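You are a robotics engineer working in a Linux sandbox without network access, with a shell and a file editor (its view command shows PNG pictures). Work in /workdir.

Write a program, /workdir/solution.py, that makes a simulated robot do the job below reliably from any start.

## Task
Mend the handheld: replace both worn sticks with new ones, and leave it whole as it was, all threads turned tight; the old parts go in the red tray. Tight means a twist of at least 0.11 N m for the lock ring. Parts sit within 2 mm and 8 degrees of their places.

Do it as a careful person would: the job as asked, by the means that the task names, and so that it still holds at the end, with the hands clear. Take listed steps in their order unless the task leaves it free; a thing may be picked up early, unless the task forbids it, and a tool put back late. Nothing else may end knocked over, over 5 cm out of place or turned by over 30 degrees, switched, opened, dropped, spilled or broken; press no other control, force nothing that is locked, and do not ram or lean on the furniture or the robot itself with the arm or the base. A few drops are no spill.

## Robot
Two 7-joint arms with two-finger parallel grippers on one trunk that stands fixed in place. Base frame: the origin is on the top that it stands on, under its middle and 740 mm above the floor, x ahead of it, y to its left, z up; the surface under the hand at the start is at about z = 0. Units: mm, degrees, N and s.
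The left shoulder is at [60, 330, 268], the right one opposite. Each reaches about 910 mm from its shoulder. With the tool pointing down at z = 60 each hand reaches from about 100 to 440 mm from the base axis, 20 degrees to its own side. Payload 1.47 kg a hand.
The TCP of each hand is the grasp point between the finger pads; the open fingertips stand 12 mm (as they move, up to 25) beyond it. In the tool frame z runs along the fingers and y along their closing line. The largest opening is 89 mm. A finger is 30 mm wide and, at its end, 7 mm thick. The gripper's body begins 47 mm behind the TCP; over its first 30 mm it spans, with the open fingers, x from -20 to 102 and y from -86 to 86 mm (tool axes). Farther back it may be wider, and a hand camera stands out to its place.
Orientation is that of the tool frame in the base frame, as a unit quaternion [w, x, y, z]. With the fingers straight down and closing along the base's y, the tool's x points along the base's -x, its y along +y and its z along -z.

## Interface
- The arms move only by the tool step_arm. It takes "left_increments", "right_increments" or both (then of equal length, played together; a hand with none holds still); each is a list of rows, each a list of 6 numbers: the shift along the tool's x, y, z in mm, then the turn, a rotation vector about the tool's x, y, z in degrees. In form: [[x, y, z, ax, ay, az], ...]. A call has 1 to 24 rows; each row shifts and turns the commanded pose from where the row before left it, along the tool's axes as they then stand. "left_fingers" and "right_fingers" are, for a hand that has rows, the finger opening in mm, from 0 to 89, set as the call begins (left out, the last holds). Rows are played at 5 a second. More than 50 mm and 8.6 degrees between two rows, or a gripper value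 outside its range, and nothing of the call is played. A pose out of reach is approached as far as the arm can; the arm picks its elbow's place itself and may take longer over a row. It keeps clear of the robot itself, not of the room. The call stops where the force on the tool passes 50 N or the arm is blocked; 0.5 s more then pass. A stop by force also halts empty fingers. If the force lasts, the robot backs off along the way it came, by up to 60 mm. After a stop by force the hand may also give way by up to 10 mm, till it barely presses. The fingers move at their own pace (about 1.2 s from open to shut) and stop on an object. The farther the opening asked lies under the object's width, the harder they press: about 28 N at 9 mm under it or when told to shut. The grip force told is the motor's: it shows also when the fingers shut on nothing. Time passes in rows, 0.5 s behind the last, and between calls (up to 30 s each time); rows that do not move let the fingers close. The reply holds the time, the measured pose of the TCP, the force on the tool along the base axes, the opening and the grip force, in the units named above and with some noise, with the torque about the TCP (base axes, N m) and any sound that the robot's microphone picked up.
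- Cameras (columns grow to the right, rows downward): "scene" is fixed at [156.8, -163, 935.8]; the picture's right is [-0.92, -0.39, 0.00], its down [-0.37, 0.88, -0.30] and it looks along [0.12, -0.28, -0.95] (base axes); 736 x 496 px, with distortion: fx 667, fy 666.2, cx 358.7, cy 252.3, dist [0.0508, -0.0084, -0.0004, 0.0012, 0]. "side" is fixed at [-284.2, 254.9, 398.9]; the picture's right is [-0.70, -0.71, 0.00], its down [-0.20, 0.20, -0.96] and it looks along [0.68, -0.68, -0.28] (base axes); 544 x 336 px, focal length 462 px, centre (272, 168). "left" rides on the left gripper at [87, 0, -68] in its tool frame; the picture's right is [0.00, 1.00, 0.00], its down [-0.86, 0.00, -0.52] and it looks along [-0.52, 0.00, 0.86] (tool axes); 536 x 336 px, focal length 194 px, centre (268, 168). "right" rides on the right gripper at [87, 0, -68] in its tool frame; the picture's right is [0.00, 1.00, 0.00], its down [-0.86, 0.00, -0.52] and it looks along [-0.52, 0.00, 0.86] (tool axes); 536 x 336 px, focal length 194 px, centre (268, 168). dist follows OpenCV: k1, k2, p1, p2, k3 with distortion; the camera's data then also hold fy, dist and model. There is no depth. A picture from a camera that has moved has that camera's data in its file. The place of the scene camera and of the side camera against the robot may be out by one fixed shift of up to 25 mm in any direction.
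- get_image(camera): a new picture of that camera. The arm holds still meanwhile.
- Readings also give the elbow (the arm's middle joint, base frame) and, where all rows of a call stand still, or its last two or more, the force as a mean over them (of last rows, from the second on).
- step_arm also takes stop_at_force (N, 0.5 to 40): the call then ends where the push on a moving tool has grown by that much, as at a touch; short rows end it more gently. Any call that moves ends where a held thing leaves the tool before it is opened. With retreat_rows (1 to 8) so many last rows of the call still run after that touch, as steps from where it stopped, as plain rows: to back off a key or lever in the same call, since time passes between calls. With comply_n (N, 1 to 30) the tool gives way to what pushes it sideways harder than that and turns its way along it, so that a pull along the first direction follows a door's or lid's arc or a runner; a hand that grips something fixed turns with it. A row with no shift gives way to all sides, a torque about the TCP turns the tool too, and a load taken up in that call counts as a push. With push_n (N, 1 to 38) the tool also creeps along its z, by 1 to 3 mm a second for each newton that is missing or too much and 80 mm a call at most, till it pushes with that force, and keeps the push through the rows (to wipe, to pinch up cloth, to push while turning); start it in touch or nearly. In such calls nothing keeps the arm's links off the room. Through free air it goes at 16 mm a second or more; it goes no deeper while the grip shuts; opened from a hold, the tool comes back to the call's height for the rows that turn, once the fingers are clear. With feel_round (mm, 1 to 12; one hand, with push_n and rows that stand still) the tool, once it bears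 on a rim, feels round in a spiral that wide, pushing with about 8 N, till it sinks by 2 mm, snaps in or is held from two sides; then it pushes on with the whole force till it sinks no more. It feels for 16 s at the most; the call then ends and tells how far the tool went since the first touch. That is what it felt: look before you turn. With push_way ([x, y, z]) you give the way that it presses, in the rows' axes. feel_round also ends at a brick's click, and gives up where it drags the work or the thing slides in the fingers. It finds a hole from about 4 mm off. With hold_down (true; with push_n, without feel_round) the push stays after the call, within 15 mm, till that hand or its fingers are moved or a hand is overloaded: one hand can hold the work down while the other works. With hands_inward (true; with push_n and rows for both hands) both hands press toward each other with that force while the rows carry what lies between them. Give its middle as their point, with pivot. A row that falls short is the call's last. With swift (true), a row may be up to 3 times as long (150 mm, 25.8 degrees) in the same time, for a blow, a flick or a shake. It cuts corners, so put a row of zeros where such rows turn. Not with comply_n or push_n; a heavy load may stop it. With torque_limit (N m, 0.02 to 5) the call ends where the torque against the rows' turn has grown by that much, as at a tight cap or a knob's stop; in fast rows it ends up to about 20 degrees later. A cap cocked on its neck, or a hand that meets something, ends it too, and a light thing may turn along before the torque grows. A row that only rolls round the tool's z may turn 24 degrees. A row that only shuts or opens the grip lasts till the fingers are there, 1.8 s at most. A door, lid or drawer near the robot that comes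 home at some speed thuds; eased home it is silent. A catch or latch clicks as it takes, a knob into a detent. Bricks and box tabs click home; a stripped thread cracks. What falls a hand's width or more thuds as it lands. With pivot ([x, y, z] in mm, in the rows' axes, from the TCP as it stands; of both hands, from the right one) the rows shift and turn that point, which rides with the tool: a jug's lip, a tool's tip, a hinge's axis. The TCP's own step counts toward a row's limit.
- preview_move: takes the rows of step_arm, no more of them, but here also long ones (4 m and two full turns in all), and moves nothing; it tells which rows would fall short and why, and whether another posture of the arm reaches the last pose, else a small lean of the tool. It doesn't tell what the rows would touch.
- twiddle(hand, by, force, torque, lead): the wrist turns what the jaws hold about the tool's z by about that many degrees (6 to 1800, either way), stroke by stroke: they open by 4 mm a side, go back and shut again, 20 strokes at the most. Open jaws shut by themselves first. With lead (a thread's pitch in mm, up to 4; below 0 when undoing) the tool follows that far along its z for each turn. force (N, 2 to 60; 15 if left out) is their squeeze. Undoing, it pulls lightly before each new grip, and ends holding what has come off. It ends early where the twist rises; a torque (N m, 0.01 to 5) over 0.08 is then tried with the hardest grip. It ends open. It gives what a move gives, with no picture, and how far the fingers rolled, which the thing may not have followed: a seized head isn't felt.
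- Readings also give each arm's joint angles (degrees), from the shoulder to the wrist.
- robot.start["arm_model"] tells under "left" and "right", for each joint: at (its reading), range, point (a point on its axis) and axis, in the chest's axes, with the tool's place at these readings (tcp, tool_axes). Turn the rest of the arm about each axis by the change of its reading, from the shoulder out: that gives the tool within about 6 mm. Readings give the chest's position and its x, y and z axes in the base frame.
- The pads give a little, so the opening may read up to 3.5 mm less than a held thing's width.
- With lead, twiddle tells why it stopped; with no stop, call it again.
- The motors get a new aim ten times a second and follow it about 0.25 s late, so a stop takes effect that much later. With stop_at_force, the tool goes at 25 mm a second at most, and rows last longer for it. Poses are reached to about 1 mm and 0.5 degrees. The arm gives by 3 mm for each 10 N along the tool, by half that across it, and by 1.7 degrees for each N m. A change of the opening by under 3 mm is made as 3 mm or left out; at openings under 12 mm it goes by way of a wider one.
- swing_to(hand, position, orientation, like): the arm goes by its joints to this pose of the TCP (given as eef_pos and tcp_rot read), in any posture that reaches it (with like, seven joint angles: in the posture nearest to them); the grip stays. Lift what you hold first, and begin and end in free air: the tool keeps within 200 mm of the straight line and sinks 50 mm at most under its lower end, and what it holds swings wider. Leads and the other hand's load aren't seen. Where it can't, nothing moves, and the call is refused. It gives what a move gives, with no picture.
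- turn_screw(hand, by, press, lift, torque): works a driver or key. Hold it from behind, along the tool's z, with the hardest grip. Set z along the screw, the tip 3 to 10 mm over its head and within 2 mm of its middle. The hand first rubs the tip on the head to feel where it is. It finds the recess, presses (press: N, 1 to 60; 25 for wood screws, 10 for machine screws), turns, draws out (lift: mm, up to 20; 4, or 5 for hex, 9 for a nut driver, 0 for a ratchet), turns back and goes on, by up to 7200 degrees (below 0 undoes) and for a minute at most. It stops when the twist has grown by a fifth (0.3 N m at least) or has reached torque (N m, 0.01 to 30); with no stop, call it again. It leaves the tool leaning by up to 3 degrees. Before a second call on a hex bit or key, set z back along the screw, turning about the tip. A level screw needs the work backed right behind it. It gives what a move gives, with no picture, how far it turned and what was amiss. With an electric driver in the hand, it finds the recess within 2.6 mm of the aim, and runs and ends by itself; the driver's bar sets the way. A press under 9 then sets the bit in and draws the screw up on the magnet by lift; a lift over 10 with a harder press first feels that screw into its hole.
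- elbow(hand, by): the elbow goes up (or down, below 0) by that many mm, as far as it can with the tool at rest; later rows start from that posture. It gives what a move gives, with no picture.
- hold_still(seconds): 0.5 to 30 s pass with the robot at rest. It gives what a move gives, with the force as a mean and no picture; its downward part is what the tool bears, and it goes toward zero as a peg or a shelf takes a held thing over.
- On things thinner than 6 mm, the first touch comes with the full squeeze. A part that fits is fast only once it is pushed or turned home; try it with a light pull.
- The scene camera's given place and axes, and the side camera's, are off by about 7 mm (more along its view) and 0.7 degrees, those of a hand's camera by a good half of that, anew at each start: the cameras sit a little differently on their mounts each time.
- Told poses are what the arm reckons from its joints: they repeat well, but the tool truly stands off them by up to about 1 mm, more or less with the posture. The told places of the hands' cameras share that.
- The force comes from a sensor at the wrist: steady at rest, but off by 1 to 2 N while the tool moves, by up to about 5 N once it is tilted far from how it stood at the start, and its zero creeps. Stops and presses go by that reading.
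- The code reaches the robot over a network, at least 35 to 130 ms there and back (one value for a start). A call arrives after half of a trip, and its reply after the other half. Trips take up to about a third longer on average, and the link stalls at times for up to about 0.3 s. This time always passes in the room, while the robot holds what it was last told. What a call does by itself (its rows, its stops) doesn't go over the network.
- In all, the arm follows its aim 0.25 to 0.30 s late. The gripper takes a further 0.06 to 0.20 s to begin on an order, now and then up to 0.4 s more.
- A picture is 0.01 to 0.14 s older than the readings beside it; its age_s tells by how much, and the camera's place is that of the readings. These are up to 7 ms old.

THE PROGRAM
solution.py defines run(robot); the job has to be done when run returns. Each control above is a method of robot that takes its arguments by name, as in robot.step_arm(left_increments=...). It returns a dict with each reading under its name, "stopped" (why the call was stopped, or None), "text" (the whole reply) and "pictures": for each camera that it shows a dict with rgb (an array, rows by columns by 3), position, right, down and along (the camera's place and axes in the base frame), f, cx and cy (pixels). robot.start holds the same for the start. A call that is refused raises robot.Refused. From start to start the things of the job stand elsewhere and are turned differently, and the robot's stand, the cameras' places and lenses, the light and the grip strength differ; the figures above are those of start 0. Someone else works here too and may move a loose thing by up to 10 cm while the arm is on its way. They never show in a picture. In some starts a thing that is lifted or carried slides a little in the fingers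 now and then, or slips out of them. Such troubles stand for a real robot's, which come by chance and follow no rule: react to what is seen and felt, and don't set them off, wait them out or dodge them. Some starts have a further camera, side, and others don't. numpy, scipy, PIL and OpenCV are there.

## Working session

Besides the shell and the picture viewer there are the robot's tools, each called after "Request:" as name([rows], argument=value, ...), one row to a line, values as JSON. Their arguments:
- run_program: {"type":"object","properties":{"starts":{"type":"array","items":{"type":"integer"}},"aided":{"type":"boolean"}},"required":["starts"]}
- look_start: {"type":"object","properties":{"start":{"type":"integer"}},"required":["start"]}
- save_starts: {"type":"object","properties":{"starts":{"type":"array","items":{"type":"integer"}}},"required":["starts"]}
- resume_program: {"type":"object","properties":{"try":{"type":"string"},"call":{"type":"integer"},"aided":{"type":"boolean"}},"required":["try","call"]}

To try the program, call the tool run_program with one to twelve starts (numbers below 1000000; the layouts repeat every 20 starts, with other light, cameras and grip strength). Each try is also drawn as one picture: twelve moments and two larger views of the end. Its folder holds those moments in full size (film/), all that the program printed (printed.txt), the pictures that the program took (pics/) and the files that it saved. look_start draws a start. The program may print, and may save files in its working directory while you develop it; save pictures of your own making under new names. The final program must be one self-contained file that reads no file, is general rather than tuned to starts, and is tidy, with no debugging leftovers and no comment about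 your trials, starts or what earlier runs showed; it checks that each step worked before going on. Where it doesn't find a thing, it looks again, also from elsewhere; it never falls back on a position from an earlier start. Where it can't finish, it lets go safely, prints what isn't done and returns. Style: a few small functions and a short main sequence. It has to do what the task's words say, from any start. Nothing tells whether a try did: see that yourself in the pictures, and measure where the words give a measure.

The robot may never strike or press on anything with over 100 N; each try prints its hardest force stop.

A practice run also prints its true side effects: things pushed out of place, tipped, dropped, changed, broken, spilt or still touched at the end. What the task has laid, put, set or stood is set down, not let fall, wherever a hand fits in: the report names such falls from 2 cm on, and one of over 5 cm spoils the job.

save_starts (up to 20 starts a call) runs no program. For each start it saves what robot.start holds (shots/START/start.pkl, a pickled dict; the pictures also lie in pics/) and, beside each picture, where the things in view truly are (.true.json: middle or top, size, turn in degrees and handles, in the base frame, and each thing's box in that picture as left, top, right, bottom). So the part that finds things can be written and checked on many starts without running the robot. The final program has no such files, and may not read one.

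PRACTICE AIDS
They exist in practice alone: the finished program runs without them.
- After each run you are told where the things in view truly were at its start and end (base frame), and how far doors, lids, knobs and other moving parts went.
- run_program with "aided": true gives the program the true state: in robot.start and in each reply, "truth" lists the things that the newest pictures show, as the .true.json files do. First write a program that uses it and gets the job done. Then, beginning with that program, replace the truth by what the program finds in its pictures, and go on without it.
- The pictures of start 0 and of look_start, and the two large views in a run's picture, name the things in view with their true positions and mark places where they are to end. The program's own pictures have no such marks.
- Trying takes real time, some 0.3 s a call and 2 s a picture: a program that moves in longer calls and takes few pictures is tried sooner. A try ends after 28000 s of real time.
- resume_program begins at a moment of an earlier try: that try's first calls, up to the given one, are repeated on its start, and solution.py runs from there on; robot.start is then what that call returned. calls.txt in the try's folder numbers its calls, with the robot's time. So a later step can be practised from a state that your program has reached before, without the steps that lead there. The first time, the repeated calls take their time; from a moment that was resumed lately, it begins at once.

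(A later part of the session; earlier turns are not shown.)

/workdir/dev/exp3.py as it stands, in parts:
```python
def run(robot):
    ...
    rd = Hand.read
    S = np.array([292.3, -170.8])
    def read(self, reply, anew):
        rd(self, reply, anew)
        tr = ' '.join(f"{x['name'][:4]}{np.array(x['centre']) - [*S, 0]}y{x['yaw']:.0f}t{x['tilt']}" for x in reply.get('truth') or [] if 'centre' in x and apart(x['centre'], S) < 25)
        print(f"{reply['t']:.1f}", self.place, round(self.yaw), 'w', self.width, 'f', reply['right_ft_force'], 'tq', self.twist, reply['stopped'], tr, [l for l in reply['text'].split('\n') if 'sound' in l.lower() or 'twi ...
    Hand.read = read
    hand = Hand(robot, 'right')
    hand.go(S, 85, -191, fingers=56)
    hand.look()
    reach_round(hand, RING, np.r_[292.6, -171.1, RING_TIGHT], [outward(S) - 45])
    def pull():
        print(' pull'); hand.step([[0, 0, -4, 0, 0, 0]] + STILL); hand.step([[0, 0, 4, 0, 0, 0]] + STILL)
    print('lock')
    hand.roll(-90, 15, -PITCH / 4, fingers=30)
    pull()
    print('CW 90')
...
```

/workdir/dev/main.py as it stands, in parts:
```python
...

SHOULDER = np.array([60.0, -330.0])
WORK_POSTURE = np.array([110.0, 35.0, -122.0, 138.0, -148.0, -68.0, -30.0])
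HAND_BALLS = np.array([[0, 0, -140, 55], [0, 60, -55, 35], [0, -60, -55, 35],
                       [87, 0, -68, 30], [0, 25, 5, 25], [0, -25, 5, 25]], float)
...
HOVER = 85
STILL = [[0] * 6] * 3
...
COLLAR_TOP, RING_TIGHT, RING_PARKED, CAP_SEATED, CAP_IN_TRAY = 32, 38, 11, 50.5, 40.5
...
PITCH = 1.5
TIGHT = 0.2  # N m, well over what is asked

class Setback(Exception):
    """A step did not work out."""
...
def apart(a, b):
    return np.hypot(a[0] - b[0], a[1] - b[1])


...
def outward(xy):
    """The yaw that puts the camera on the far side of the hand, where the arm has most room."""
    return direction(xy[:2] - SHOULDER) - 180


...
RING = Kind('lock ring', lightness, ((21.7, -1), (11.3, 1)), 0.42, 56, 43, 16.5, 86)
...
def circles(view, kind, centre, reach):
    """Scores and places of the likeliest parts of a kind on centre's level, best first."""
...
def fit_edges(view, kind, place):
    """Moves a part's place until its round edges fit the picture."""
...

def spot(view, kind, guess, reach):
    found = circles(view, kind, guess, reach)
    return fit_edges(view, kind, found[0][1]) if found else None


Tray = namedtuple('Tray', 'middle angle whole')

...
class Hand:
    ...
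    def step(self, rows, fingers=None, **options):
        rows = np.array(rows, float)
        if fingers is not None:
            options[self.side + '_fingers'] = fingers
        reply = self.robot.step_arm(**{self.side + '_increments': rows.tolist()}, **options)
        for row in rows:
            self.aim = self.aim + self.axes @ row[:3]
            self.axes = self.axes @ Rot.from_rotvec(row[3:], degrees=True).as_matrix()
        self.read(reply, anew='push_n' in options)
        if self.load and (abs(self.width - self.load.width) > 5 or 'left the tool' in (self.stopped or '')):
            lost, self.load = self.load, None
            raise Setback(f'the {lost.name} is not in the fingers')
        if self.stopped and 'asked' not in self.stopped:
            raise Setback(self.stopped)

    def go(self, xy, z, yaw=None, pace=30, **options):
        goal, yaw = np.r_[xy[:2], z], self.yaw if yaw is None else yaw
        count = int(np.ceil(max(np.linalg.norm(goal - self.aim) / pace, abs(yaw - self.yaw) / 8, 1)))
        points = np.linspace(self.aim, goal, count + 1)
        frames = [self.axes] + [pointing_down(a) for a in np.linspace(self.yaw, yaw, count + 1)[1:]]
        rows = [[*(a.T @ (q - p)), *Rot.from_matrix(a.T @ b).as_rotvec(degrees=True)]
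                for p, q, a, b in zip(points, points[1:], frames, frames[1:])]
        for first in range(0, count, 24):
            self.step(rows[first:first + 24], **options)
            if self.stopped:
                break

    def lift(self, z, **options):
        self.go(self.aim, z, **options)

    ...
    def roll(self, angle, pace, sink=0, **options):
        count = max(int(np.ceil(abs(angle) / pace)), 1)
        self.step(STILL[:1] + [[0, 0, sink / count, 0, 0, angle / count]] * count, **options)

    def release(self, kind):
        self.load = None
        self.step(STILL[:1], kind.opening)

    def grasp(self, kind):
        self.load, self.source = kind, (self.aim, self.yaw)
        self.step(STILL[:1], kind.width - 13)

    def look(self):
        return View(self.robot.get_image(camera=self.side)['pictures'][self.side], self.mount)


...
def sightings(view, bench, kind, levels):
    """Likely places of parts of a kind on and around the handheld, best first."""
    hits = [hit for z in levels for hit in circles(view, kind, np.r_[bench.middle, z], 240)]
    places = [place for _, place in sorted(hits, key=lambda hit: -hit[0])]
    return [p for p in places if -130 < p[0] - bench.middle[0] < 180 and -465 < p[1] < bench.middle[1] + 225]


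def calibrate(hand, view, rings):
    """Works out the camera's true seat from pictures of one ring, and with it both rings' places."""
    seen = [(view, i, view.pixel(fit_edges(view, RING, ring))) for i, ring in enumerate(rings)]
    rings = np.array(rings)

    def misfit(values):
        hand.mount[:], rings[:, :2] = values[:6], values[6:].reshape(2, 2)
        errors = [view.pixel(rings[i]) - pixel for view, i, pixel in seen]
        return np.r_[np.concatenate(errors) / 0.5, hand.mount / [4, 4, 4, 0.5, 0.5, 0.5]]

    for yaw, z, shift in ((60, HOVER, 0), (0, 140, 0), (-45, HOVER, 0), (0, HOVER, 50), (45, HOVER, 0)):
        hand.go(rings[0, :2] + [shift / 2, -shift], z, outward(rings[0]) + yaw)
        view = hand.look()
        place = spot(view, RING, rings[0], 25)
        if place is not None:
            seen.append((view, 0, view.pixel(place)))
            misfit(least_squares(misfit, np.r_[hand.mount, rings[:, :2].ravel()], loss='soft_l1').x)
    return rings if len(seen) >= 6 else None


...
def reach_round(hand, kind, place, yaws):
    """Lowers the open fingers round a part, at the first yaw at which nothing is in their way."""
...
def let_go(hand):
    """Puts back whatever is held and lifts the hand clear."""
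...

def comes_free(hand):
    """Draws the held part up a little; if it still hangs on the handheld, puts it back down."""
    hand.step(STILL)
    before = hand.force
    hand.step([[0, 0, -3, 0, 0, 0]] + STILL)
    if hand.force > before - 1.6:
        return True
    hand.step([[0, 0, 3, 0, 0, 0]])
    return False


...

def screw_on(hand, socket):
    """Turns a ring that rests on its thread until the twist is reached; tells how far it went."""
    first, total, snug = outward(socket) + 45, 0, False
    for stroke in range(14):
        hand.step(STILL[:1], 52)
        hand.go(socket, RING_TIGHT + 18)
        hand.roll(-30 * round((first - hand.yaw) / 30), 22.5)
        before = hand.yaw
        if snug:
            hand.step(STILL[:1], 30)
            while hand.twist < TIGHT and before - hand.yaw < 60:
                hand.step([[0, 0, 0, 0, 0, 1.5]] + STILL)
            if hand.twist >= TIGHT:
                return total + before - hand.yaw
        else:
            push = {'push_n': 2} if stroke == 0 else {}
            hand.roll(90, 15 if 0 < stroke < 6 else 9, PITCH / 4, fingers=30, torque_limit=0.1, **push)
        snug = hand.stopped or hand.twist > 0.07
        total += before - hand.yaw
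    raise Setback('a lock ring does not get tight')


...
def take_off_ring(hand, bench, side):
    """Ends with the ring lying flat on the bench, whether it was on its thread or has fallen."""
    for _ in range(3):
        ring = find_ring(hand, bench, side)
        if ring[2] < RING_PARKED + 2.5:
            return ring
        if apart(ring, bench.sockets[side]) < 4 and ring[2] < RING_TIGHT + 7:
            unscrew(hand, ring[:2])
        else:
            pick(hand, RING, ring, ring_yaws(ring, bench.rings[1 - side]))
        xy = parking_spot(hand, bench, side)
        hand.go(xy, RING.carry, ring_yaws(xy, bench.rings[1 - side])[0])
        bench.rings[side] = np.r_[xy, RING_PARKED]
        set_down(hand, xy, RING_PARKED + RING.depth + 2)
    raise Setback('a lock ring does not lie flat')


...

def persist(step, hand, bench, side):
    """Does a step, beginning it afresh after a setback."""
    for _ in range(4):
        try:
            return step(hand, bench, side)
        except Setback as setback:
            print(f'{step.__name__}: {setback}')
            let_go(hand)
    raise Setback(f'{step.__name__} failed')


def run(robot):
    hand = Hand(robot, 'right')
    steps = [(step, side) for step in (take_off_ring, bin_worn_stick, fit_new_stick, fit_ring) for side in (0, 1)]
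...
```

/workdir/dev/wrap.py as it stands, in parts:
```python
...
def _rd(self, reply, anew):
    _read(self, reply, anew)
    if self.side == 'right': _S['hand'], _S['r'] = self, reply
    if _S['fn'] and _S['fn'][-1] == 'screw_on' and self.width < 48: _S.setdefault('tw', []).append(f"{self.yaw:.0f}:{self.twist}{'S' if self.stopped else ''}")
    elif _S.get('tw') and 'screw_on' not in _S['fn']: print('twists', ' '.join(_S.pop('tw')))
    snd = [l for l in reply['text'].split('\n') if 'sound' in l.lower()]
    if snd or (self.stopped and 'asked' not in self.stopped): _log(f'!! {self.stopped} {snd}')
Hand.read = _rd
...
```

```bash
cd /workdir && grep -B6 -A2 "t=315.3" runs/020_start5/printed.txt | cut -c1-220; grep -c "" runs/020_start5/printed.txt; grep -h -i "slip\|slid" runs/0*/printed.txt | head; cat runs/023_start216/calls.txt | head -3
```

```text
snug     t=295.3 p=[ 292.3 -171.1   53.9] yaw=-188 fz=-0.5 tq=0.2 w=42.8 [('new ', [-2.3, 0.1, -21.9], -90.0, 0), ('lock', [-0.3, 0.1, -20.9], -83.0, 0)] []
snug     t=296.8 p=[ 292.2 -170.9   54. ] yaw=-191 fz=-0.4 tq=0.14 w=42.4 [('new ', [-2.2, -0.1, -22.0], -90.0, 0), ('lock', [-0.2, -0.1, -21.0], -86.0, 0)] []
snug     t=298.2 p=[ 292.5 -170.9   54.1] yaw=-194 fz=0.2 tq=0.4 w=42.4 [('new ', [-1.5, -0.1, -22.1], -90.0, 0), ('lock', [0.5, -0.1, -21.1], -87.0, 0)] []
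TURNED 723.2281767321849
done     t=300.5 p=[ 291.5 -171.    85.2] yaw=-194 fz=-0.7 tq=0.0 w=55.6 [('new ', [-0.5, 0.0, -53.2], -90.0, 0), ('lock', [1.5, 0.0, -52.2], -87.0, 0)] []
ring     t=311.3 p=[335.8 -83.6  36.2] yaw=-137 fz=5.2 tq=-0.04 w=30.4 [('lock', [-1.8, 0.6, -30.2], -4.0, 0)] []
carried  t=315.3 p=[ 291.3 -339.7   84.8] yaw=-137 fz=-0.7 tq=0.0 w=29.6 [('new ', [-1.3, 0.7, -52.8], -90.0, 0)] []
probe    t=318.7 p=[ 292.  -338.4   56.9] yaw=-138 fz=0.3 tq=0.01 w=29.6 [('new ', [-2.0, -0.6, -24.9], -90.0, 0)] []
turn0    t=323.2 p=[ 290.9 -338.5   56.8] yaw=-228 fz=3.5 tq=0.04 w=30.0 [('new ', [-0.9, -0.5, -24.8], -90.0, 0)] []
77
1 1.2 s step_arm
2 4.4 s step_arm
3 5.8 s step_arm
```

```bash
cd /workdir && tail -3 runs/023_start207/calls.txt; grep -E "twists|survey" runs/023_start207/printed.txt | cut -c1-300; python - <<'E'
s=open('dev/exp2.py').read()
s=s[:s.index("    hand.go(S, 85, -191")].replace("'tq', self.twist","'g', reply['right_grip_force'], 'tq', self.twist")+'''    for xy in ([292.3, -389], [292.5, -221]):
        S[:] = xy
        hand.go(S, 85, outward(S), fingers=56)
        hand.look()
        reach_round(hand, RING, np.r_[S, RING_TIGHT], [outward(S)])
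        hand.step(STILL[:1], 30 if xy[1] < -300 else 10); hand.step(STILL)
        for _ in range(14): hand.step([[0, 0, 0, 0, 0, -1]] + STILL)
        hand.release(RING); hand.lift(85)
    print(' ' * 2100)
'''
open('dev/exp3.py','w').write(s)
E
cat dev/main.py dev/exp3.py > solution.py
```

```text
327 484.6 s get_image
328 485.4 s step_arm
329 486.6 s step_arm
  27.4 #006 survey  -> ([array([ 292.4, -221.2]), array([ 292.6, -389.3])], np.float64(0.057663664861109964), array([-1.7,  1.4,  1.2, -0.1,  0.3,  0. ])) | p=[ 291.7 -221.2   84.4] yaw=-110 w=56.0 fz=-0.3 tq=0.0 | lock[ 0.3  0.2 33. ]y-90t0 worn[-1.7  0.2 32. ]y-90t0
twists -200:0.03 -200:-0.02 -200:-0.01 -200:0.0 -200:-0.02 -200:0.01 -200:-0.01 -186:-0.05S -96:0.02 -97:0.14 -99:0.16 -100:0.16 -102:0.16 -103:0.19 -105:0.19 -106:0.19 -108:0.2
twists -239:0.03 -239:0.0 -239:0.03 -239:0.02 -239:0.02 -239:0.03 -239:0.04 -222:-0.12S -162:0.03 -164:0.13 -165:0.16 -167:0.16 -168:0.16 -170:0.17 -171:0.15 -173:0.17 -174:0.19 -176:0.16 -177:0.26
```

Request:
resume_program(try="023_start207", call=328, aided=true)

```text
start 207: the program ran to its end; ended at 548 s after 46 calls; force stops 0; side effects: none; picture: runs/028_start207/film.png
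truly, at the start (base frame, mm): new stick middle [403.0, -170.0, 22.0], turned -72.0 degrees; new stick middle [419.0, -222.0, 22.0], turned -72.0 degrees; lock ring middle [292.0, -221.0, 33.0], turned -90.0 degrees; lock ring middle [292.0, -389.0, 33.0], turned -90.0 degrees; worn stick middle [290.0, -221.0, 32.0], turned -90.0 degrees; worn stick middle [290.0, -389.0, 32.0], turned -90.0 degrees; red tray top [408.0, -363.0, 4.0], turned -100.0 degrees; drift logger middle [488.0, 52.0, 33.0], turned -90.0 degrees; red tray middle [408.0, -363.0, 9.0], turned -100.0 degrees; leaflet middle [604.0, -357.0, 133.0], turned -91.0 degrees; blue plug middle [370.0, -55.0, 6.0], turned -180.0 degrees; wiring chart middle [636.0, 135.0, 133.0], turned -90.0 degrees; red plug middle [327.0, -55.0, 6.0], turned -180.0 degrees; handheld middle [280.0, -305.0, 20.0], turned -90.0 degrees; yellow plug middle [284.0, -55.0, 6.0], turned -180.0 degrees; green tray middle [413.0, -195.0, 6.0], turned -72.0 degrees
truly, at the end (base frame, mm): new stick middle [291.0, -390.0, 32.0], turned -90.0 degrees; new stick middle [290.0, -222.0, 32.0], turned -90.0 degrees; lock ring middle [292.0, -221.0, 33.0], turned 11.0 degrees; lock ring middle [293.0, -389.0, 33.0], turned -76.0 degrees; worn stick middle [401.0, -389.0, 22.0], turned -125.0 degrees; worn stick middle [411.0, -342.0, 22.0], turned -86.0 degrees; red tray top [408.0, -363.0, 4.0], turned -100.0 degrees; handheld middle [280.0, -306.0, 20.0], turned -90.0 degrees; green tray middle [413.0, -195.0, 6.0], turned -72.0 degrees; yellow plug middle [284.0, -55.0, 6.0], turned -180.0 degrees; red plug middle [327.0, -55.0, 6.0], turned -180.0 degrees; green plug middle [241.0, -55.0, 6.0], turned -180.0 degrees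; red tray middle [408.0, -363.0, 9.0], turned -100.0 degrees; blue plug middle [370.0, -55.0, 6.0], turned -180.0 degrees; leaflet middle [604.0, -357.0, 133.0], turned -91.0 degrees; drift logger middle [488.0, 52.0, 33.0], turned -90.0 degrees
 [ 292.7 -220.7   54.9] -141 w 44.0 f [-1.5, 3.9, 0.2] g 28.4 tq -0.1 None new [-2.5 -1.  32. ]y-90t0 lock[-0.5  0.  33. ]y11t0 []
546.5 [ 292.7 -220.7   54.9] -141 w 56.0 f [0.1, 0.0, -0.2] g 0.1 tq 0.0 None new [-2.5 -1.  32. ]y-90t0 lock[-0.5  0.  33. ]y11t0 []
547.5 [ 292.9 -221.9   85.8] -141 w 56.0 f [0.4, 0.1, -0.3] g 0.0 tq 0.0 None new [-2.5 -1.  32. ]y-90t0 lock[-0.5  0.  33. ]y11t0 []
```

```bash
cd /workdir && cut -c1-135 runs/028_start207/printed.txt
```

```text
485.4 [ 292.5 -389.9   85.3] -239 w 55.6 f [0.3, 0.2, 0.0] g 0.1 tq 0.0 None  []
487.3 [ 292.6 -389.6   84.7] -194 w 55.6 f [0.2, 0.1, -0.2] g 0.0 tq 0.01 None new [-2.3 -1.  32. ]y-90t0 lock[-0.3  0.  33. ]y-87t0 []
488.2 [ 292.5 -389.6   84.7] -194 w 55.6 f [0.2, 0.2, -0.3] g 0.0 tq 0.01 None new [-2.3 -1.  32. ]y-90t0 lock[-0.3  0.  33. ]y-87t0 []
489.1 [ 292.3 -389.5   72.5] -194 w 55.6 f [-0.1, -0.1, -0.3] g 0.0 tq 0.01 None new [-2.3 -1.  32. ]y-90t0 lock[-0.3  0.  33. ]y-87t0 
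491.3 [ 292.7 -389.4   55. ] -194 w 55.6 f [0.3, 0.3, -0.1] g 0.0 tq 0.01 None new [-2.3 -1.  32. ]y-90t0 lock[-0.3  0.  33. ]y-87t0 []
492.7 [ 292.7 -389.4   55. ] -194 w 42.8 f [-0.1, 0.0, 0.1] g 27.4 tq 0.02 None new [-2.3  0.  32. ]y-90t0 lock[-0.3  0.  33. ]y-87t0 [
494.0 [ 292.7 -389.4   55. ] -194 w 42.8 f [-0.2, -0.2, 0.1] g 28.3 tq 0.03 None new [-2.3  0.  32. ]y-90t0 lock[-0.3  0.  33. ]y-87t0 
495.4 [ 292.6 -389.4   55. ] -193 w 42.8 f [0.7, 0.1, -0.3] g 27.6 tq -0.11 None new [-2.3  0.  32. ]y-90t0 lock[-0.3  0.  33. ]y-87t0 
496.8 [ 292.7 -389.4   55. ] -192 w 42.4 f [0.4, 0.6, -0.4] g 27.7 tq -0.11 None new [-2.3  0.  32. ]y-90t0 lock[-0.3  0.  33. ]y-87t0 
498.2 [ 292.8 -389.4   55. ] -191 w 42.4 f [0.9, 0.2, -0.3] g 27.9 tq -0.13 None new [-1.3  0.  32. ]y-90t0 lock[-0.3  0.  33. ]y-86t0 
499.6 [ 293.1 -389.3   55. ] -190 w 42.4 f [0.6, -0.2, 0.1] g 28.0 tq -0.14 None new [-1.3  0.  32. ]y-90t0 lock[ 0.7  0.  33. ]y-85t0 
501.1 [ 292.6 -389.6   55. ] -189 w 42.4 f [0.9, 0.3, 0.0] g 28.0 tq -0.16 None new [-2.3 -1.  32. ]y-90t0 lock[-0.3  0.  33. ]y-84t0 [
502.5 [ 292.7 -389.5   55. ] -188 w 42.4 f [0.8, 0.2, -0.1] g 27.5 tq -0.19 None new [-2.3 -1.  32. ]y-90t0 lock[-0.3  0.  33. ]y-83t0 
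503.9 [ 292.7 -389.5   55. ] -187 w 42.4 f [0.7, 0.1, -0.5] g 27.8 tq -0.14 None new [-1.3 -1.  32. ]y-90t0 lock[-0.3  0.  33. ]y-82t0 
505.3 [ 292.8 -389.5   55. ] -186 w 42.4 f [0.8, -0.2, 0.0] g 27.9 tq -0.2 None new [-1.3 -1.  32. ]y-90t0 lock[-0.3  0.  33. ]y-81t0 [
506.8 [ 292.8 -389.5   55. ] -185 w 42.4 f [0.7, 0.1, 0.0] g 27.7 tq -0.14 None new [-1.3 -1.  32. ]y-90t0 lock[-0.3  0.  33. ]y-80t0 [
508.2 [ 292.9 -389.5   55. ] -184 w 42.4 f [0.8, 0.3, 0.2] g 27.6 tq -0.11 None new [-1.3 -1.  32. ]y-90t0 lock[-0.3  0.  33. ]y-80t0 [
509.6 [ 292.9 -389.4   55. ] -183 w 42.4 f [0.8, 0.4, 0.0] g 28.1 tq -0.11 None new [-1.3 -1.  32. ]y-90t0 lock[ 0.7  0.  33. ]y-79t0 [
511.0 [ 292.9 -389.4   55. ] -182 w 42.4 f [0.5, 0.1, -0.2] g 27.8 tq -0.14 None new [-1.3 -1.  32. ]y-90t0 lock[ 0.7  0.  33. ]y-78t0 
512.4 [ 293.  -389.4   55. ] -181 w 42.4 f [0.5, 0.5, -0.1] g 27.8 tq -0.15 None new [-1.3 -1.  32. ]y-90t0 lock[ 0.7  0.  33. ]y-77t0 
513.9 [ 293.  -389.4   55. ] -180 w 42.4 f [0.7, 0.4, 0.1] g 28.3 tq -0.15 None new [-1.3 -1.  32. ]y-90t0 lock[ 0.7  0.  33. ]y-76t0 [
515.1 [ 293.  -389.4   55. ] -180 w 55.6 f [0.4, 0.2, -0.1] g 0.1 tq 0.0 None new [-1.3 -1.  32. ]y-90t0 lock[ 0.7  0.  33. ]y-76t0 []
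516.1 [ 292.4 -389.    85.6] -180 w 55.6 f [0.3, -0.2, -0.6] g 0.1 tq 0.01 None new [-1.3 -1.  32. ]y-90t0 lock[ 0.7  0.  33. ]y-76t0 [
517.9 [ 291.8 -220.6   85.6] -155 w 55.6 f [0.4, -0.1, -0.6] g 0.1 tq 0.0 None new [-3.5 -1.  32. ]y-90t0 lock[-1.5  0.  33. ]y-2t0 []
518.8 [ 291.9 -221.1   85.6] -155 w 55.6 f [0.4, -0.2, -0.5] g 0.1 tq 0.0 None new [-3.5 -1.  32. ]y-90t0 lock[-1.5  0.  33. ]y-2t0 []
519.7 [ 292.4 -221.2   73.2] -155 w 55.6 f [0.2, -0.1, -0.3] g 0.1 tq 0.01 None new [-3.5 -1.  32. ]y-90t0 lock[-1.5  0.  33. ]y-2t0 []
521.9 [ 292.8 -221.5   54.9] -155 w 55.6 f [0.8, -0.2, -0.3] g 0.1 tq 0.01 None new [-3.5 -1.  32. ]y-90t0 lock[-1.5  0.  33. ]y-2t0 []
523.5 [ 292.8 -220.9   55. ] -155 w 44.0 f [-0.4, 2.2, 0.7] g 27.8 tq -0.01 None new [-3.5 -1.  32. ]y-90t0 lock[-0.5  0.  33. ]y-2t0 [
524.7 [ 292.8 -220.9   55. ] -155 w 44.0 f [-0.2, 2.4, 0.7] g 27.5 tq -0.01 None new [-3.5 -1.  32. ]y-90t0 lock[-0.5  0.  33. ]y-2t0 [
526.2 [ 292.9 -220.9   55. ] -154 w 44.0 f [-0.8, 4.4, 0.4] g 28.0 tq -0.19 None new [-3.5 -1.  32. ]y-90t0 lock[-0.5  0.  33. ]y-1t0 [
527.6 [ 292.7 -220.9   55. ] -153 w 44.0 f [-0.6, 4.4, 0.2] g 27.2 tq -0.2 None new [-3.5 -1.  32. ]y-90t0 lock[-1.5  0.  33. ]y0t0 []
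529.0 [ 292.7 -220.8   55. ] -152 w 44.0 f [-1.1, 4.3, 0.2] g 27.6 tq -0.2 None new [-3.5 -1.  32. ]y-90t0 lock[-0.5  0.  33. ]y1t0 []
530.4 [ 292.7 -220.8   55. ] -151 w 44.0 f [-1.2, 4.3, 0.3] g 27.4 tq -0.21 None new [-3.5 -1.  32. ]y-90t0 lock[-0.5  0.  33. ]y2t0 []
532.0 [ 292.7 -220.8   55. ] -150 w 44.0 f [-1.5, 3.9, 0.1] g 28.5 tq -0.14 None new [-3.5 -1.  32. ]y-90t0 lock[-0.5  0.  33. ]y3t0 []
533.4 [ 292.7 -220.8   55. ] -149 w 44.0 f [-1.3, 3.5, 0.3] g 28.0 tq -0.14 None new [-3.5 -1.  32. ]y-90t0 lock[-0.5  0.  33. ]y4t0 []
534.9 [ 292.6 -220.8   55. ] -148 w 44.0 f [-1.4, 3.4, 0.5] g 27.9 tq -0.16 None new [-3.5 -1.  32. ]y-90t0 lock[-0.5  0.  33. ]y5t0 []
536.3 [ 292.7 -220.7   55. ] -147 w 44.0 f [-1.4, 3.7, 0.2] g 27.7 tq -0.14 None new [-3.5 -1.  32. ]y-90t0 lock[-0.5  0.  33. ]y6t0 []
537.7 [ 292.7 -220.7   55. ] -146 w 44.0 f [-2.0, 3.8, 0.3] g 27.9 tq -0.14 None new [-2.5 -1.  32. ]y-90t0 lock[-0.5  0.  33. ]y6t0 []
539.1 [ 292.7 -220.7   55. ] -145 w 44.0 f [-0.9, 3.6, 0.2] g 27.8 tq -0.13 None new [-2.5 -1.  32. ]y-90t0 lock[-0.5  0.  33. ]y7t0 []
540.6 [ 292.8 -220.7   54.9] -144 w 44.0 f [-0.9, 4.5, 0.4] g 27.9 tq -0.12 None new [-2.5 -1.  32. ]y-90t0 lock[-0.5  0.  33. ]y8t0 []
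542.0 [ 292.6 -220.7   54.9] -143 w 44.0 f [0.1, 5.0, -0.2] g 27.8 tq -0.12 None new [-2.5 -1.  32. ]y-90t0 lock[-0.5  0.  33. ]y9t0 []
543.4 [ 292.7 -220.7   54.9] -142 w 44.0 f [-1.1, 4.2, 0.0] g 27.7 tq -0.12 None new [-2.5 -1.  32. ]y-90t0 lock[-0.5  0.  33. ]y10t0 [
544.8 [ 292.7 -220.7   54.9] -141 w 44.0 f [-1.5, 3.9, 0.2] g 28.4 tq -0.1 None new [-2.5 -1.  32. ]y-90t0 lock[-0.5  0.  33. ]y11t0 []
546.5 [ 292.7 -220.7   54.9] -141 w 56.0 f [0.1, 0.0, -0.2] g 0.1 tq 0.0 None new [-2.5 -1.  32. ]y-90t0 lock[-0.5  0.  33. ]y11t0 []
547.5 [ 292.9 -221.9   85.8] -141 w 56.0 f [0.4, 0.1, -0.3] g 0.0 tq 0.0 None new [-2.5 -1.  32. ]y-90t0 lock[-0.5  0.  33. ]y11t0 []
                                                                                                                                       
```

```bash
cd /workdir && cp dev/main.py dev/main_v1.py && python - <<'E'
s=open('dev/main.py').read()
def rep(a,b,n=1):
    global s
    assert s.count(a)==n,(a,s.count(a))
    s=s.replace(a,b)
rep("TIGHT = 0.2  # N m, well over what is asked","TIGHT = 0.22  # N m, twice what is asked")
rep('''SHOULDER = np.array([60.0, -330.0])
''','''SHOULDER = np.array([60.0, -330.0])
NEAREST = 131  # to the shoulder's axis, for the hand
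''')
rep('''def spot(view, kind, guess, reach):
    found = circles(view, kind, guess, reach)
    return fit_edges(view, kind, found[0][1]) if found else None
''','''def spot(view, kind, guess, reach):
    """The place of a part near a guess, at its level or a little off it; or None."""
    for rise in (0, 7, -7):
        if found := circles(view, kind, guess + [0, 0, rise], reach):
            return fit_edges(view, kind, found[0][1])
''')
rep('''        self.read(reply, anew='push_n' in options)
''','''        short = 'out of reach' in reply['text']
        self.read(reply, anew=short or 'push_n' in options)
''')
rep('''        if self.stopped and 'asked' not in self.stopped:
            raise Setback(self.stopped)
''','''        if short or self.stopped and 'asked' not in self.stopped:
            raise Setback(self.stopped or 'a pose is out of reach')
''')
rep('''        points = np.linspace(self.aim, goal, count + 1)
''','''        points = np.linspace(self.aim, goal, count + 1)
        spokes = points[:, :2] - SHOULDER
        radii = np.linalg.norm(spokes, axis=1, keepdims=True)
        points[:, :2] = SHOULDER + spokes * np.maximum(min(NEAREST + 15, *radii[[0, -1]]) / radii, 1)
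''')
rep('''    return [p for p in places if -130 < p[0] - bench.middle[0] < 180 and -465 < p[1] < bench.middle[1] + 225]
''','''    return [p for p in places if -130 < p[0] - bench.middle[0] < 180 and -465 < p[1] < bench.middle[1] + 225
            and apart(p, SHOULDER) > NEAREST]
''')
rep("hand.mount / [4, 4, 4, 0.5, 0.5, 0.5]","hand.mount / [3, 3, 7, 0.5, 0.5, 0.5]")
rep("((60, HOVER, 0), (0, 140, 0), (-45, HOVER, 0), (0, HOVER, 50), (45, HOVER, 0))","((60, 140, 0), (45, HOVER, 0), (0, HOVER, 50), (-45, HOVER, 0), (0, HOVER, 0))")
a=s.index('def comes_free'); b=s.index('def screw_on')
s=s[:a]+'''def comes_free(hand, idle):
    """Draws the held ring up a little; if the handheld hangs on it, puts it back down."""
    hand.step([[0, 0, -5, 0, 0, 0]] + STILL)
    if hand.force > idle - 1.4:
        return True
    hand.step([[0, 0, 5, 0, 0, 0]])
    return False


def unscrew(hand, ring):
    """Turns a ring off its thread, stroke by stroke, and lifts it over the stick."""
    first, loose = outward(ring) - 45, ring[2] > RING_TIGHT + 1.7
    reach_round(hand, RING, np.r_[ring[:2], RING_TIGHT], [first + 90 * loose])
    hand.step(STILL)
    idle = hand.force
    if loose:  # at the thread's very start it jams, unless it is turned in first
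        hand.roll(90, 9, fingers=RING.width - 13, torque_limit=0.1)
    for stroke in range(7 * loose, 15):
        hand.roll(-90 if stroke < 7 else -120, 15, -PITCH / 4, fingers=RING.width - 13)
        if stroke >= 7:
            hand.grasp(RING)
            if comes_free(hand, idle):
                return hand.lift(RING.carry, pace=8)
            hand.load = None
        hand.roll(hand.yaw - first, 22.5, hand.place[2] - RING_TIGHT - RING.depth, fingers=52)
    raise Setback('a lock ring does not come off')


'''+s[b:]
rep("unscrew(hand, ring[:2])","unscrew(hand, ring)")
a=s.index('def persist'); b=s.index('def run')
s=s[:a]+'''def persist(step, hand, bench, side):
    """Does a step, beginning it afresh after a setback."""
    for attempt in range(5):
        try:
            if attempt:
                let_go(hand)
            return step(hand, bench, side)
        except Setback as setback:
            print(f'{step.__name__}: {setback}')
    raise Setback(f'{step.__name__} failed')


'''+s[b:]
open('dev/main.py','w').write(s)
w=open('dev/wrap.py').read()
w=w.replace("    snd = [l for l in reply['text'].split('\\n') if 'sound' in l.lower()]","    snd = [l for l in reply['text'].split('\\n') if 'sound' in l.lower() or 'reach' in l]")
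w=w.replace("    print(' ' * 2100)","    print(' ' * 2100 + '.')")
open('dev/wrap.py','w').write(w)
E
cat dev/main.py dev/wrap.py > solution.py; python -c "import solution"; grep -n "snd =" dev/wrap.py
```

```text
13:    snd = [l for l in reply['text'].split('\n') if 'sound' in l.lower() or 'reach' in l]
```

Request:
run_program(starts=[10,216,211,218,219,220,221,222,223,224,225,231], aided=true)

```text
start 10: the program ran to its end; ended at 473 s after 327 calls; force stops 0; side effects: none; picture: runs/029_start10/film.png
truly, at the start (base frame, mm): new stick middle [383.0, -161.0, 22.0], turned -90.0 degrees; new stick middle [383.0, -215.0, 22.0], turned -90.0 degrees; lock ring middle [242.0, -221.0, 33.0], turned -90.0 degrees; lock ring middle [242.0, -389.0, 33.0], turned -90.0 degrees; worn stick middle [240.0, -221.0, 32.0], turned -90.0 degrees; worn stick middle [240.0, -389.0, 32.0], turned -90.0 degrees; red tray top [384.0, -391.0, 4.0], turned 31.0 degrees; drift logger middle [438.0, 52.0, 33.0], turned -90.0 degrees; wiring chart middle [586.0, 135.0, 133.0], turned -90.0 degrees; leaflet middle [581.0, -369.0, 133.0], turned -90.0 degrees; red tray middle [384.0, -391.0, 9.0], turned 31.0 degrees; blue plug middle [320.0, -54.0, 6.0], turned -180.0 degrees; green tray middle [385.0, -188.0, 6.0], turned -90.0 degrees; red plug middle [277.0, -54.0, 6.0], turned -180.0 degrees; handheld middle [230.0, -305.0, 20.0], turned -90.0 degrees; stick jig middle [438.0, 218.0, 45.0], turned -90.0 degrees
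truly, at the end (base frame, mm): new stick middle [240.0, -388.0, 32.0], turned -90.0 degrees; new stick middle [241.0, -220.0, 32.0], turned -90.0 degrees; lock ring middle [243.0, -221.0, 33.0], turned -90.0 degrees; lock ring middle [241.0, -388.0, 33.0], turned -80.0 degrees; worn stick middle [360.0, -405.0, 22.0], turned -137.0 degrees; worn stick middle [404.0, -380.0, 22.0], turned -88.0 degrees; red tray top [384.0, -391.0, 4.0], turned 31.0 degrees; handheld middle [230.0, -304.0, 20.0], turned -90.0 degrees; red tray middle [384.0, -391.0, 9.0], turned 31.0 degrees; green tray middle [385.0, -188.0, 6.0], turned -90.0 degrees; leaflet middle [581.0, -369.0, 133.0], turned -90.0 degrees; stick jig middle [438.0, 218.0, 45.0], turned -90.0 degrees; yellow plug middle [234.0, -54.0, 6.0], turned -180.0 degrees; red plug middle [277.0, -54.0, 6.0], turned -180.0 degrees; green plug middle [191.0, -54.0, 6.0], turned -180.0 degrees; blue plug middle [320.0, -54.0, 6.0], turned -180.0 degrees
| new [-1.1  0.2 32. ]y-90t0 lock[-0.1  0.2 33. ]y-80t0
 470.5 #054 fit_ring  -> None | p=[ 241.2 -387.9   85.1] yaw=-243 w=56.1 fz=0.2 tq=0.01 | new [-1.2 -0.1 32. ]y-90t0 lock[-0.2 -0.1 33. ]y-80t0
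Both sticks are replaced and both lock rings are tight.
 471.3 #054 let_go  -> None | p=[ 241.1 -387.9   85.1] yaw=-243 w=56.1 fz=0.2 tq=0.01 | new [-1.1 -0.1 32. ]y-90t0 lock[-0.1 -0.1 33. ]y-80t0
                                                                                                                                                                                                                                                                                                                                                                                                                                                                                                                                                                                                                                                                                                                                                                                                                                                                                                                                                                                                                                                                                                                                                                                                                                                                                                                                                                                                                                                                                                                                                                                                                                                                                                                                                                                                                                                                                                                                                                                                                                                                                                                                                                                    .

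start 216: the program ran to its end; ended at 479 s after 327 calls; force stops 0; side effects: none; picture: runs/029_start216/film.png
truly, at the start (base frame, mm): new stick middle [407.0, -118.0, 22.0], turned -98.0 degrees; new stick middle [399.0, -172.0, 22.0], turned -98.0 degrees; lock ring middle [292.0, -171.0, 33.0], turned -90.0 degrees; lock ring middle [292.0, -339.0, 33.0], turned -90.0 degrees; worn stick middle [290.0, -171.0, 32.0], turned -90.0 degrees; worn stick middle [290.0, -339.0, 32.0], turned -90.0 degrees; red tray top [396.0, -337.0, 4.0], turned -94.0 degrees; drift logger middle [488.0, 102.0, 33.0], turned -90.0 degrees; wiring chart middle [636.0, 185.0, 133.0], turned -90.0 degrees; leaflet middle [571.0, -261.0, 133.0], turned -87.0 degrees; blue plug middle [370.0, -4.0, 6.0], turned -180.0 degrees; green tray middle [405.0, -145.0, 6.0], turned -98.0 degrees; red plug middle [327.0, -4.0, 6.0], turned -180.0 degrees; yellow plug middle [284.0, -4.0, 6.0], turned -180.0 degrees; red tray middle [396.0, -337.0, 9.0], turned -94.0 degrees; stick jig middle [488.0, 268.0, 45.0], turned -90.0 degrees
truly, at the end (base frame, mm): new stick middle [290.0, -170.0, 32.0], turned -90.0 degrees; new stick middle [289.0, -338.0, 32.0], turned -91.0 degrees; lock ring middle [293.0, -170.0, 33.0], turned -88.0 degrees; lock ring middle [291.0, -338.0, 33.0], turned -93.0 degrees; worn stick middle [392.0, -363.0, 22.0], turned -130.0 degrees; worn stick middle [397.0, -314.0, 22.0], turned -94.0 degrees; red tray top [396.0, -337.0, 4.0], turned -94.0 degrees; handheld middle [280.0, -254.0, 20.0], turned -90.0 degrees; red tray middle [396.0, -337.0, 9.0], turned -94.0 degrees; green tray middle [405.0, -145.0, 6.0], turned -98.0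 degrees; leaflet middle [571.0, -261.0, 133.0], turned -87.0 degrees; stick jig middle [488.0, 268.0, 45.0], turned -90.0 degrees; yellow plug middle [284.0, -4.0, 6.0], turned -180.0 degrees; red plug middle [327.0, -4.0, 6.0], turned -180.0 degrees; green plug middle [241.0, -4.0, 6.0], turned -180.0 degrees; blue plug middle [370.0, -4.0, 6.0], turned -180.0 degrees
| new [-2.9  0.3 32. ]y-91t0 lock[-0.9  0.3 33. ]y-93t0
 476.4 #054 fit_ring  -> None | p=[ 291.3 -337.9   85. ] yaw=-227 w=55.6 fz=0.1 tq=0.01 | new [-2.3 -0.1 32. ]y-91t0 lock[-0.3 -0.1 33. ]y-93t0
Both sticks are replaced and both lock rings are tight.
 477.4 #054 let_go  -> None | p=[ 291.4 -337.9   85. ] yaw=-227 w=55.6 fz=0.1 tq=0.01 | new [-2.4 -0.1 32. ]y-91t0 lock[-0.4 -0.1 33. ]y-93t0
                                                                                                                                                                                                                                                                                                                                                                                                                                                                                                                                                                                                                                                                                                                                                                                                                                                                                                                                                                                                                                                                                                                                                                                                                                                                                                                                                                                                                                                                                                                                                                                                                                                                                             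                                                                                                                                                                                                                                                                                                                                                                                                                                                                                       .

start 211: the program ran to its end; ended at 539 s after 352 calls; force stops 0; side effects: none; picture: runs/029_start211/film.png
truly, at the start (base frame, mm): new stick middle [295.0, -164.0, 22.0], turned -86.0 degrees; new stick middle [299.0, -218.0, 22.0], turned -86.0 degrees; lock ring middle [192.0, -221.0, 33.0], turned -90.0 degrees; lock ring middle [192.0, -389.0, 33.0], turned -90.0 degrees; worn stick middle [190.0, -221.0, 32.0], turned -90.0 degrees; worn stick middle [190.0, -389.0, 32.0], turned -90.0 degrees; red tray top [301.0, -410.0, 4.0], turned -90.0 degrees; leaflet middle [464.0, -340.0, 133.0], turned -88.0 degrees; drift logger middle [388.0, 52.0, 33.0], turned -90.0 degrees; wiring chart middle [536.0, 135.0, 133.0], turned -90.0 degrees; red tray middle [301.0, -410.0, 9.0], turned -90.0 degrees; blue plug middle [270.0, -55.0, 6.0], turned -180.0 degrees; green tray middle [299.0, -191.0, 6.0], turned -86.0 degrees; red plug middle [227.0, -55.0, 6.0], turned -180.0 degrees; handheld middle [180.0, -305.0, 20.0], turned -90.0 degrees; yellow plug middle [184.0, -55.0, 6.0], turned -180.0 degrees
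truly, at the end (base frame, mm): new stick middle [191.0, -221.0, 32.0], turned -93.0 degrees; new stick middle [190.0, -389.0, 32.0], turned -90.0 degrees; lock ring middle [193.0, -222.0, 33.0], turned -90.0 degrees; lock ring middle [191.0, -390.0, 33.0], turned -33.0 degrees; worn stick middle [299.0, -436.0, 22.0], turned -154.0 degrees; worn stick middle [299.0, -388.0, 22.0], turned -89.0 degrees; red tray top [301.0, -410.0, 4.0], turned -90.0 degrees; handheld middle [180.0, -305.0, 20.0], turned -90.0 degrees; red tray middle [301.0, -410.0, 9.0], turned -90.0 degrees; green tray middle [299.0, -191.0, 6.0], turned -86.0 degrees; leaflet middle [464.0, -340.0, 133.0], turned -88.0 degrees; stick jig middle [388.0, 218.0, 45.0], turned -90.0 degrees; yellow plug middle [184.0, -55.0, 6.0], turned -180.0 degrees; red plug middle [227.0, -55.0, 6.0], turned -180.0 degrees; wiring chart middle [536.0, 135.0, 133.0], turned -90.0 degrees; green plug middle [141.0, -55.0, 6.0], turned -180.0 degrees
new [-1.2  0.6 32. ]y-90t0 lock[-0.2 -0.4 33. ]y-33t0
 537.0 #054 fit_ring  -> None | p=[ 191.7 -389.5   84.9] yaw=-249 w=55.4 fz=-0.1 tq=0.01 | new [-1.7  0.5 32. ]y-90t0 lock[-0.7 -0.5 33. ]y-33t0
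Both sticks are replaced and both lock rings are tight.
 538.0 #054 let_go  -> None | p=[ 191.7 -389.6   85. ] yaw=-249 w=55.4 fz=-0.1 tq=0.01 | new [-1.7  0.6 32. ]y-90t0 lock[-0.7 -0.4 33. ]y-33t0
                                                                                                                                                                                                                                                                                                                                                                                                                                                                                                                                                                                                                                                                                                                                                                                                                                                                                                                                                                                                                                                                                                                                                                                                                                                                                                                                                                                                                                                                                                                                                                                                                                                                                                                                                                                                                                                                                                                                                                                                                                                                                                                                                                                    .

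start 218: the program ran to its end; ended at 496 s after 329 calls; force stops 0; side effects: none; picture: runs/029_start218/film.png
truly, at the start (base frame, mm): new stick middle [360.0, -188.0, 22.0], turned -99.0 degrees; new stick middle [352.0, -242.0, 22.0], turned -99.0 degrees; lock ring middle [242.0, -171.0, 33.0], turned -90.0 degrees; lock ring middle [242.0, -339.0, 33.0], turned -90.0 degrees; worn stick middle [240.0, -171.0, 32.0], turned -90.0 degrees; worn stick middle [240.0, -339.0, 32.0], turned -90.0 degrees; red tray top [354.0, -376.0, 4.0], turned 81.0 degrees; leaflet middle [523.0, -255.0, 133.0], turned -91.0 degrees; drift logger middle [438.0, 102.0, 33.0], turned -90.0 degrees; blue plug middle [320.0, -4.0, 6.0], turned -180.0 degrees; red tray middle [354.0, -376.0, 9.0], turned 81.0 degrees; green tray middle [358.0, -215.0, 6.0], turned -99.0 degrees; red plug middle [277.0, -4.0, 6.0], turned -180.0 degrees; wiring chart middle [586.0, 185.0, 133.0], turned -90.0 degrees; handheld middle [230.0, -255.0, 20.0], turned -90.0 degrees; yellow plug middle [234.0, -4.0, 6.0], turned -180.0 degrees
truly, at the end (base frame, mm): new stick middle [240.0, -171.0, 32.0], turned -90.0 degrees; new stick middle [240.0, -340.0, 32.0], turned -91.0 degrees; lock ring middle [243.0, -171.0, 33.0], turned -80.0 degrees; lock ring middle [242.0, -339.0, 33.0], turned -94.0 degrees; worn stick middle [346.0, -403.0, 22.0], turned -145.0 degrees; worn stick middle [357.0, -354.0, 22.0], turned -101.0 degrees; red tray top [354.0, -376.0, 4.0], turned 81.0 degrees; handheld middle [230.0, -255.0, 20.0], turned -90.0 degrees; red tray middle [354.0, -376.0, 9.0], turned 81.0 degrees; green tray middle [358.0, -215.0, 6.0], turned -99.0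 degrees; leaflet middle [523.0, -255.0, 133.0], turned -91.0 degrees; stick jig middle [438.0, 268.0, 45.0], turned -90.0 degrees; yellow plug middle [234.0, -4.0, 6.0], turned -180.0 degrees; red plug middle [277.0, -4.0, 6.0], turned -180.0 degrees; blue plug middle [320.0, -4.0, 6.0], turned -180.0 degrees; wiring chart middle [586.0, 185.0, 133.0], turned -90.0 degrees
| new [-1.7 -0.3 32. ]y-91t0 lock[ 0.3  0.7 33. ]y-94t0
 493.4 #054 fit_ring  -> None | p=[ 241.9 -340.    85.2] yaw=-228 w=56.0 fz=0.5 tq=0.01 | new [-1.9  0.  32. ]y-91t0 lock[ 0.1  1.  33. ]y-94t0
Both sticks are replaced and both lock rings are tight.
 494.3 #054 let_go  -> None | p=[ 241.9 -339.9   85.2] yaw=-228 w=56.0 fz=0.5 tq=0.01 | new [-1.9 -0.1 32. ]y-91t0 lock[ 0.1  0.9 33. ]y-94t0
                                                                                                                                                                                                                                                                                                                                                                                                                                                                                                                                                                                                                                                                                                                                                                                                                                                                                                                                                                                                                                                                                                                                                                                                                                                                                                                                                                                                                                                                                                                                                                                                                                                                                         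                                                                                                                                                                                                                                                                                                                                                                                                                                                                                           .

start 219: the program ran to its end; ended at 265 s after 178 calls; force stops 0; side effects: hh worn1 is still touched; picture: runs/029_start219/film.png
truly, at the start (base frame, mm): new stick middle [373.0, -160.0, 22.0], turned -97.0 degrees; new stick middle [367.0, -214.0, 22.0], turned -97.0 degrees; lock ring middle [242.0, -171.0, 33.0], turned -90.0 degrees; lock ring middle [242.0, -339.0, 33.0], turned -90.0 degrees; worn stick middle [240.0, -171.0, 32.0], turned -90.0 degrees; worn stick middle [240.0, -339.0, 32.0], turned -90.0 degrees; red tray top [351.0, -372.0, 4.0], turned 94.0 degrees; leaflet middle [527.0, -318.0, 133.0], turned -90.0 degrees; red tray middle [351.0, -372.0, 9.0], turned 94.0 degrees; blue plug middle [320.0, -4.0, 6.0], turned -180.0 degrees; drift logger middle [438.0, 102.0, 33.0], turned -90.0 degrees; red plug middle [277.0, -4.0, 6.0], turned -180.0 degrees; green tray middle [372.0, -187.0, 6.0], turned -97.0 degrees; handheld middle [230.0, -255.0, 20.0], turned -90.0 degrees; yellow plug middle [234.0, -4.0, 6.0], turned -180.0 degrees; green plug middle [191.0, -4.0, 6.0], turned -180.0 degrees
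truly, at the end (base frame, mm): new stick middle [373.0, -160.0, 22.0], turned -97.0 degrees; new stick middle [367.0, -214.0, 22.0], turned -97.0 degrees; lock ring middle [220.0, -82.0, 6.0], turned -118.0 degrees; lock ring middle [283.0, -82.0, 6.0], turned -85.0 degrees; worn stick middle [351.0, -398.0, 22.0], turned -144.0 degrees; worn stick middle [245.0, -352.0, 129.0], turned -143.0 degrees; red tray top [351.0, -372.0, 4.0], turned 94.0 degrees; handheld middle [230.0, -255.0, 20.0], turned -90.0 degrees; red tray middle [351.0, -372.0, 9.0], turned 94.0 degrees; green tray middle [372.0, -187.0, 6.0], turned -97.0 degrees; leaflet middle [527.0, -318.0, 133.0], turned -90.0 degrees; stick jig middle [438.0, 268.0, 45.0], turned -90.0 degrees; yellow plug middle [234.0, -4.0, 6.0], turned -180.0 degrees; red plug middle [277.0, -4.0, 6.0], turned -180.0 degrees; green plug middle [191.0, -4.0, 6.0], turned -180.0 degrees; blue plug middle [320.0, -4.0, 6.0], turned -180.0 degrees
.1   85.3] yaw=-148 w=36.3 fz=-0.2 tq=-0.01 | worn[  3.6 -13.9  54. ]y-144t89
bin_worn_stick: the fingers do not fit round the stick
Stopped: bin_worn_stick failed. Not done: bin_worn_stick (right), fit_new_stick (left), fit_new_stick (right), fit_ring (left), fit_ring (right)
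 263.3 #036 let_go  -> None | p=[ 241.3 -339.1   85.1] yaw=-148 w=36.3 fz=-0.3 tq=0.0 | worn[  3.7 -12.9  54. ]y-144t89
                                                                                                                                                                                                                                                                                                                                                                                                                                                                                                                                                                                                                                                                                                                                                                                                                                                                                                                                                                                                                                                                                                                                                                                                                                                                                                                                                                                                                                                                                                                                                                                                                                                                                                                                                                                                                                                                                                                                                                                                                                                                                                                                                                                    .

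start 220: the program ran to its end; ended at 488 s after 327 calls; force stops 0; side effects: none; picture: runs/029_start220/film.png
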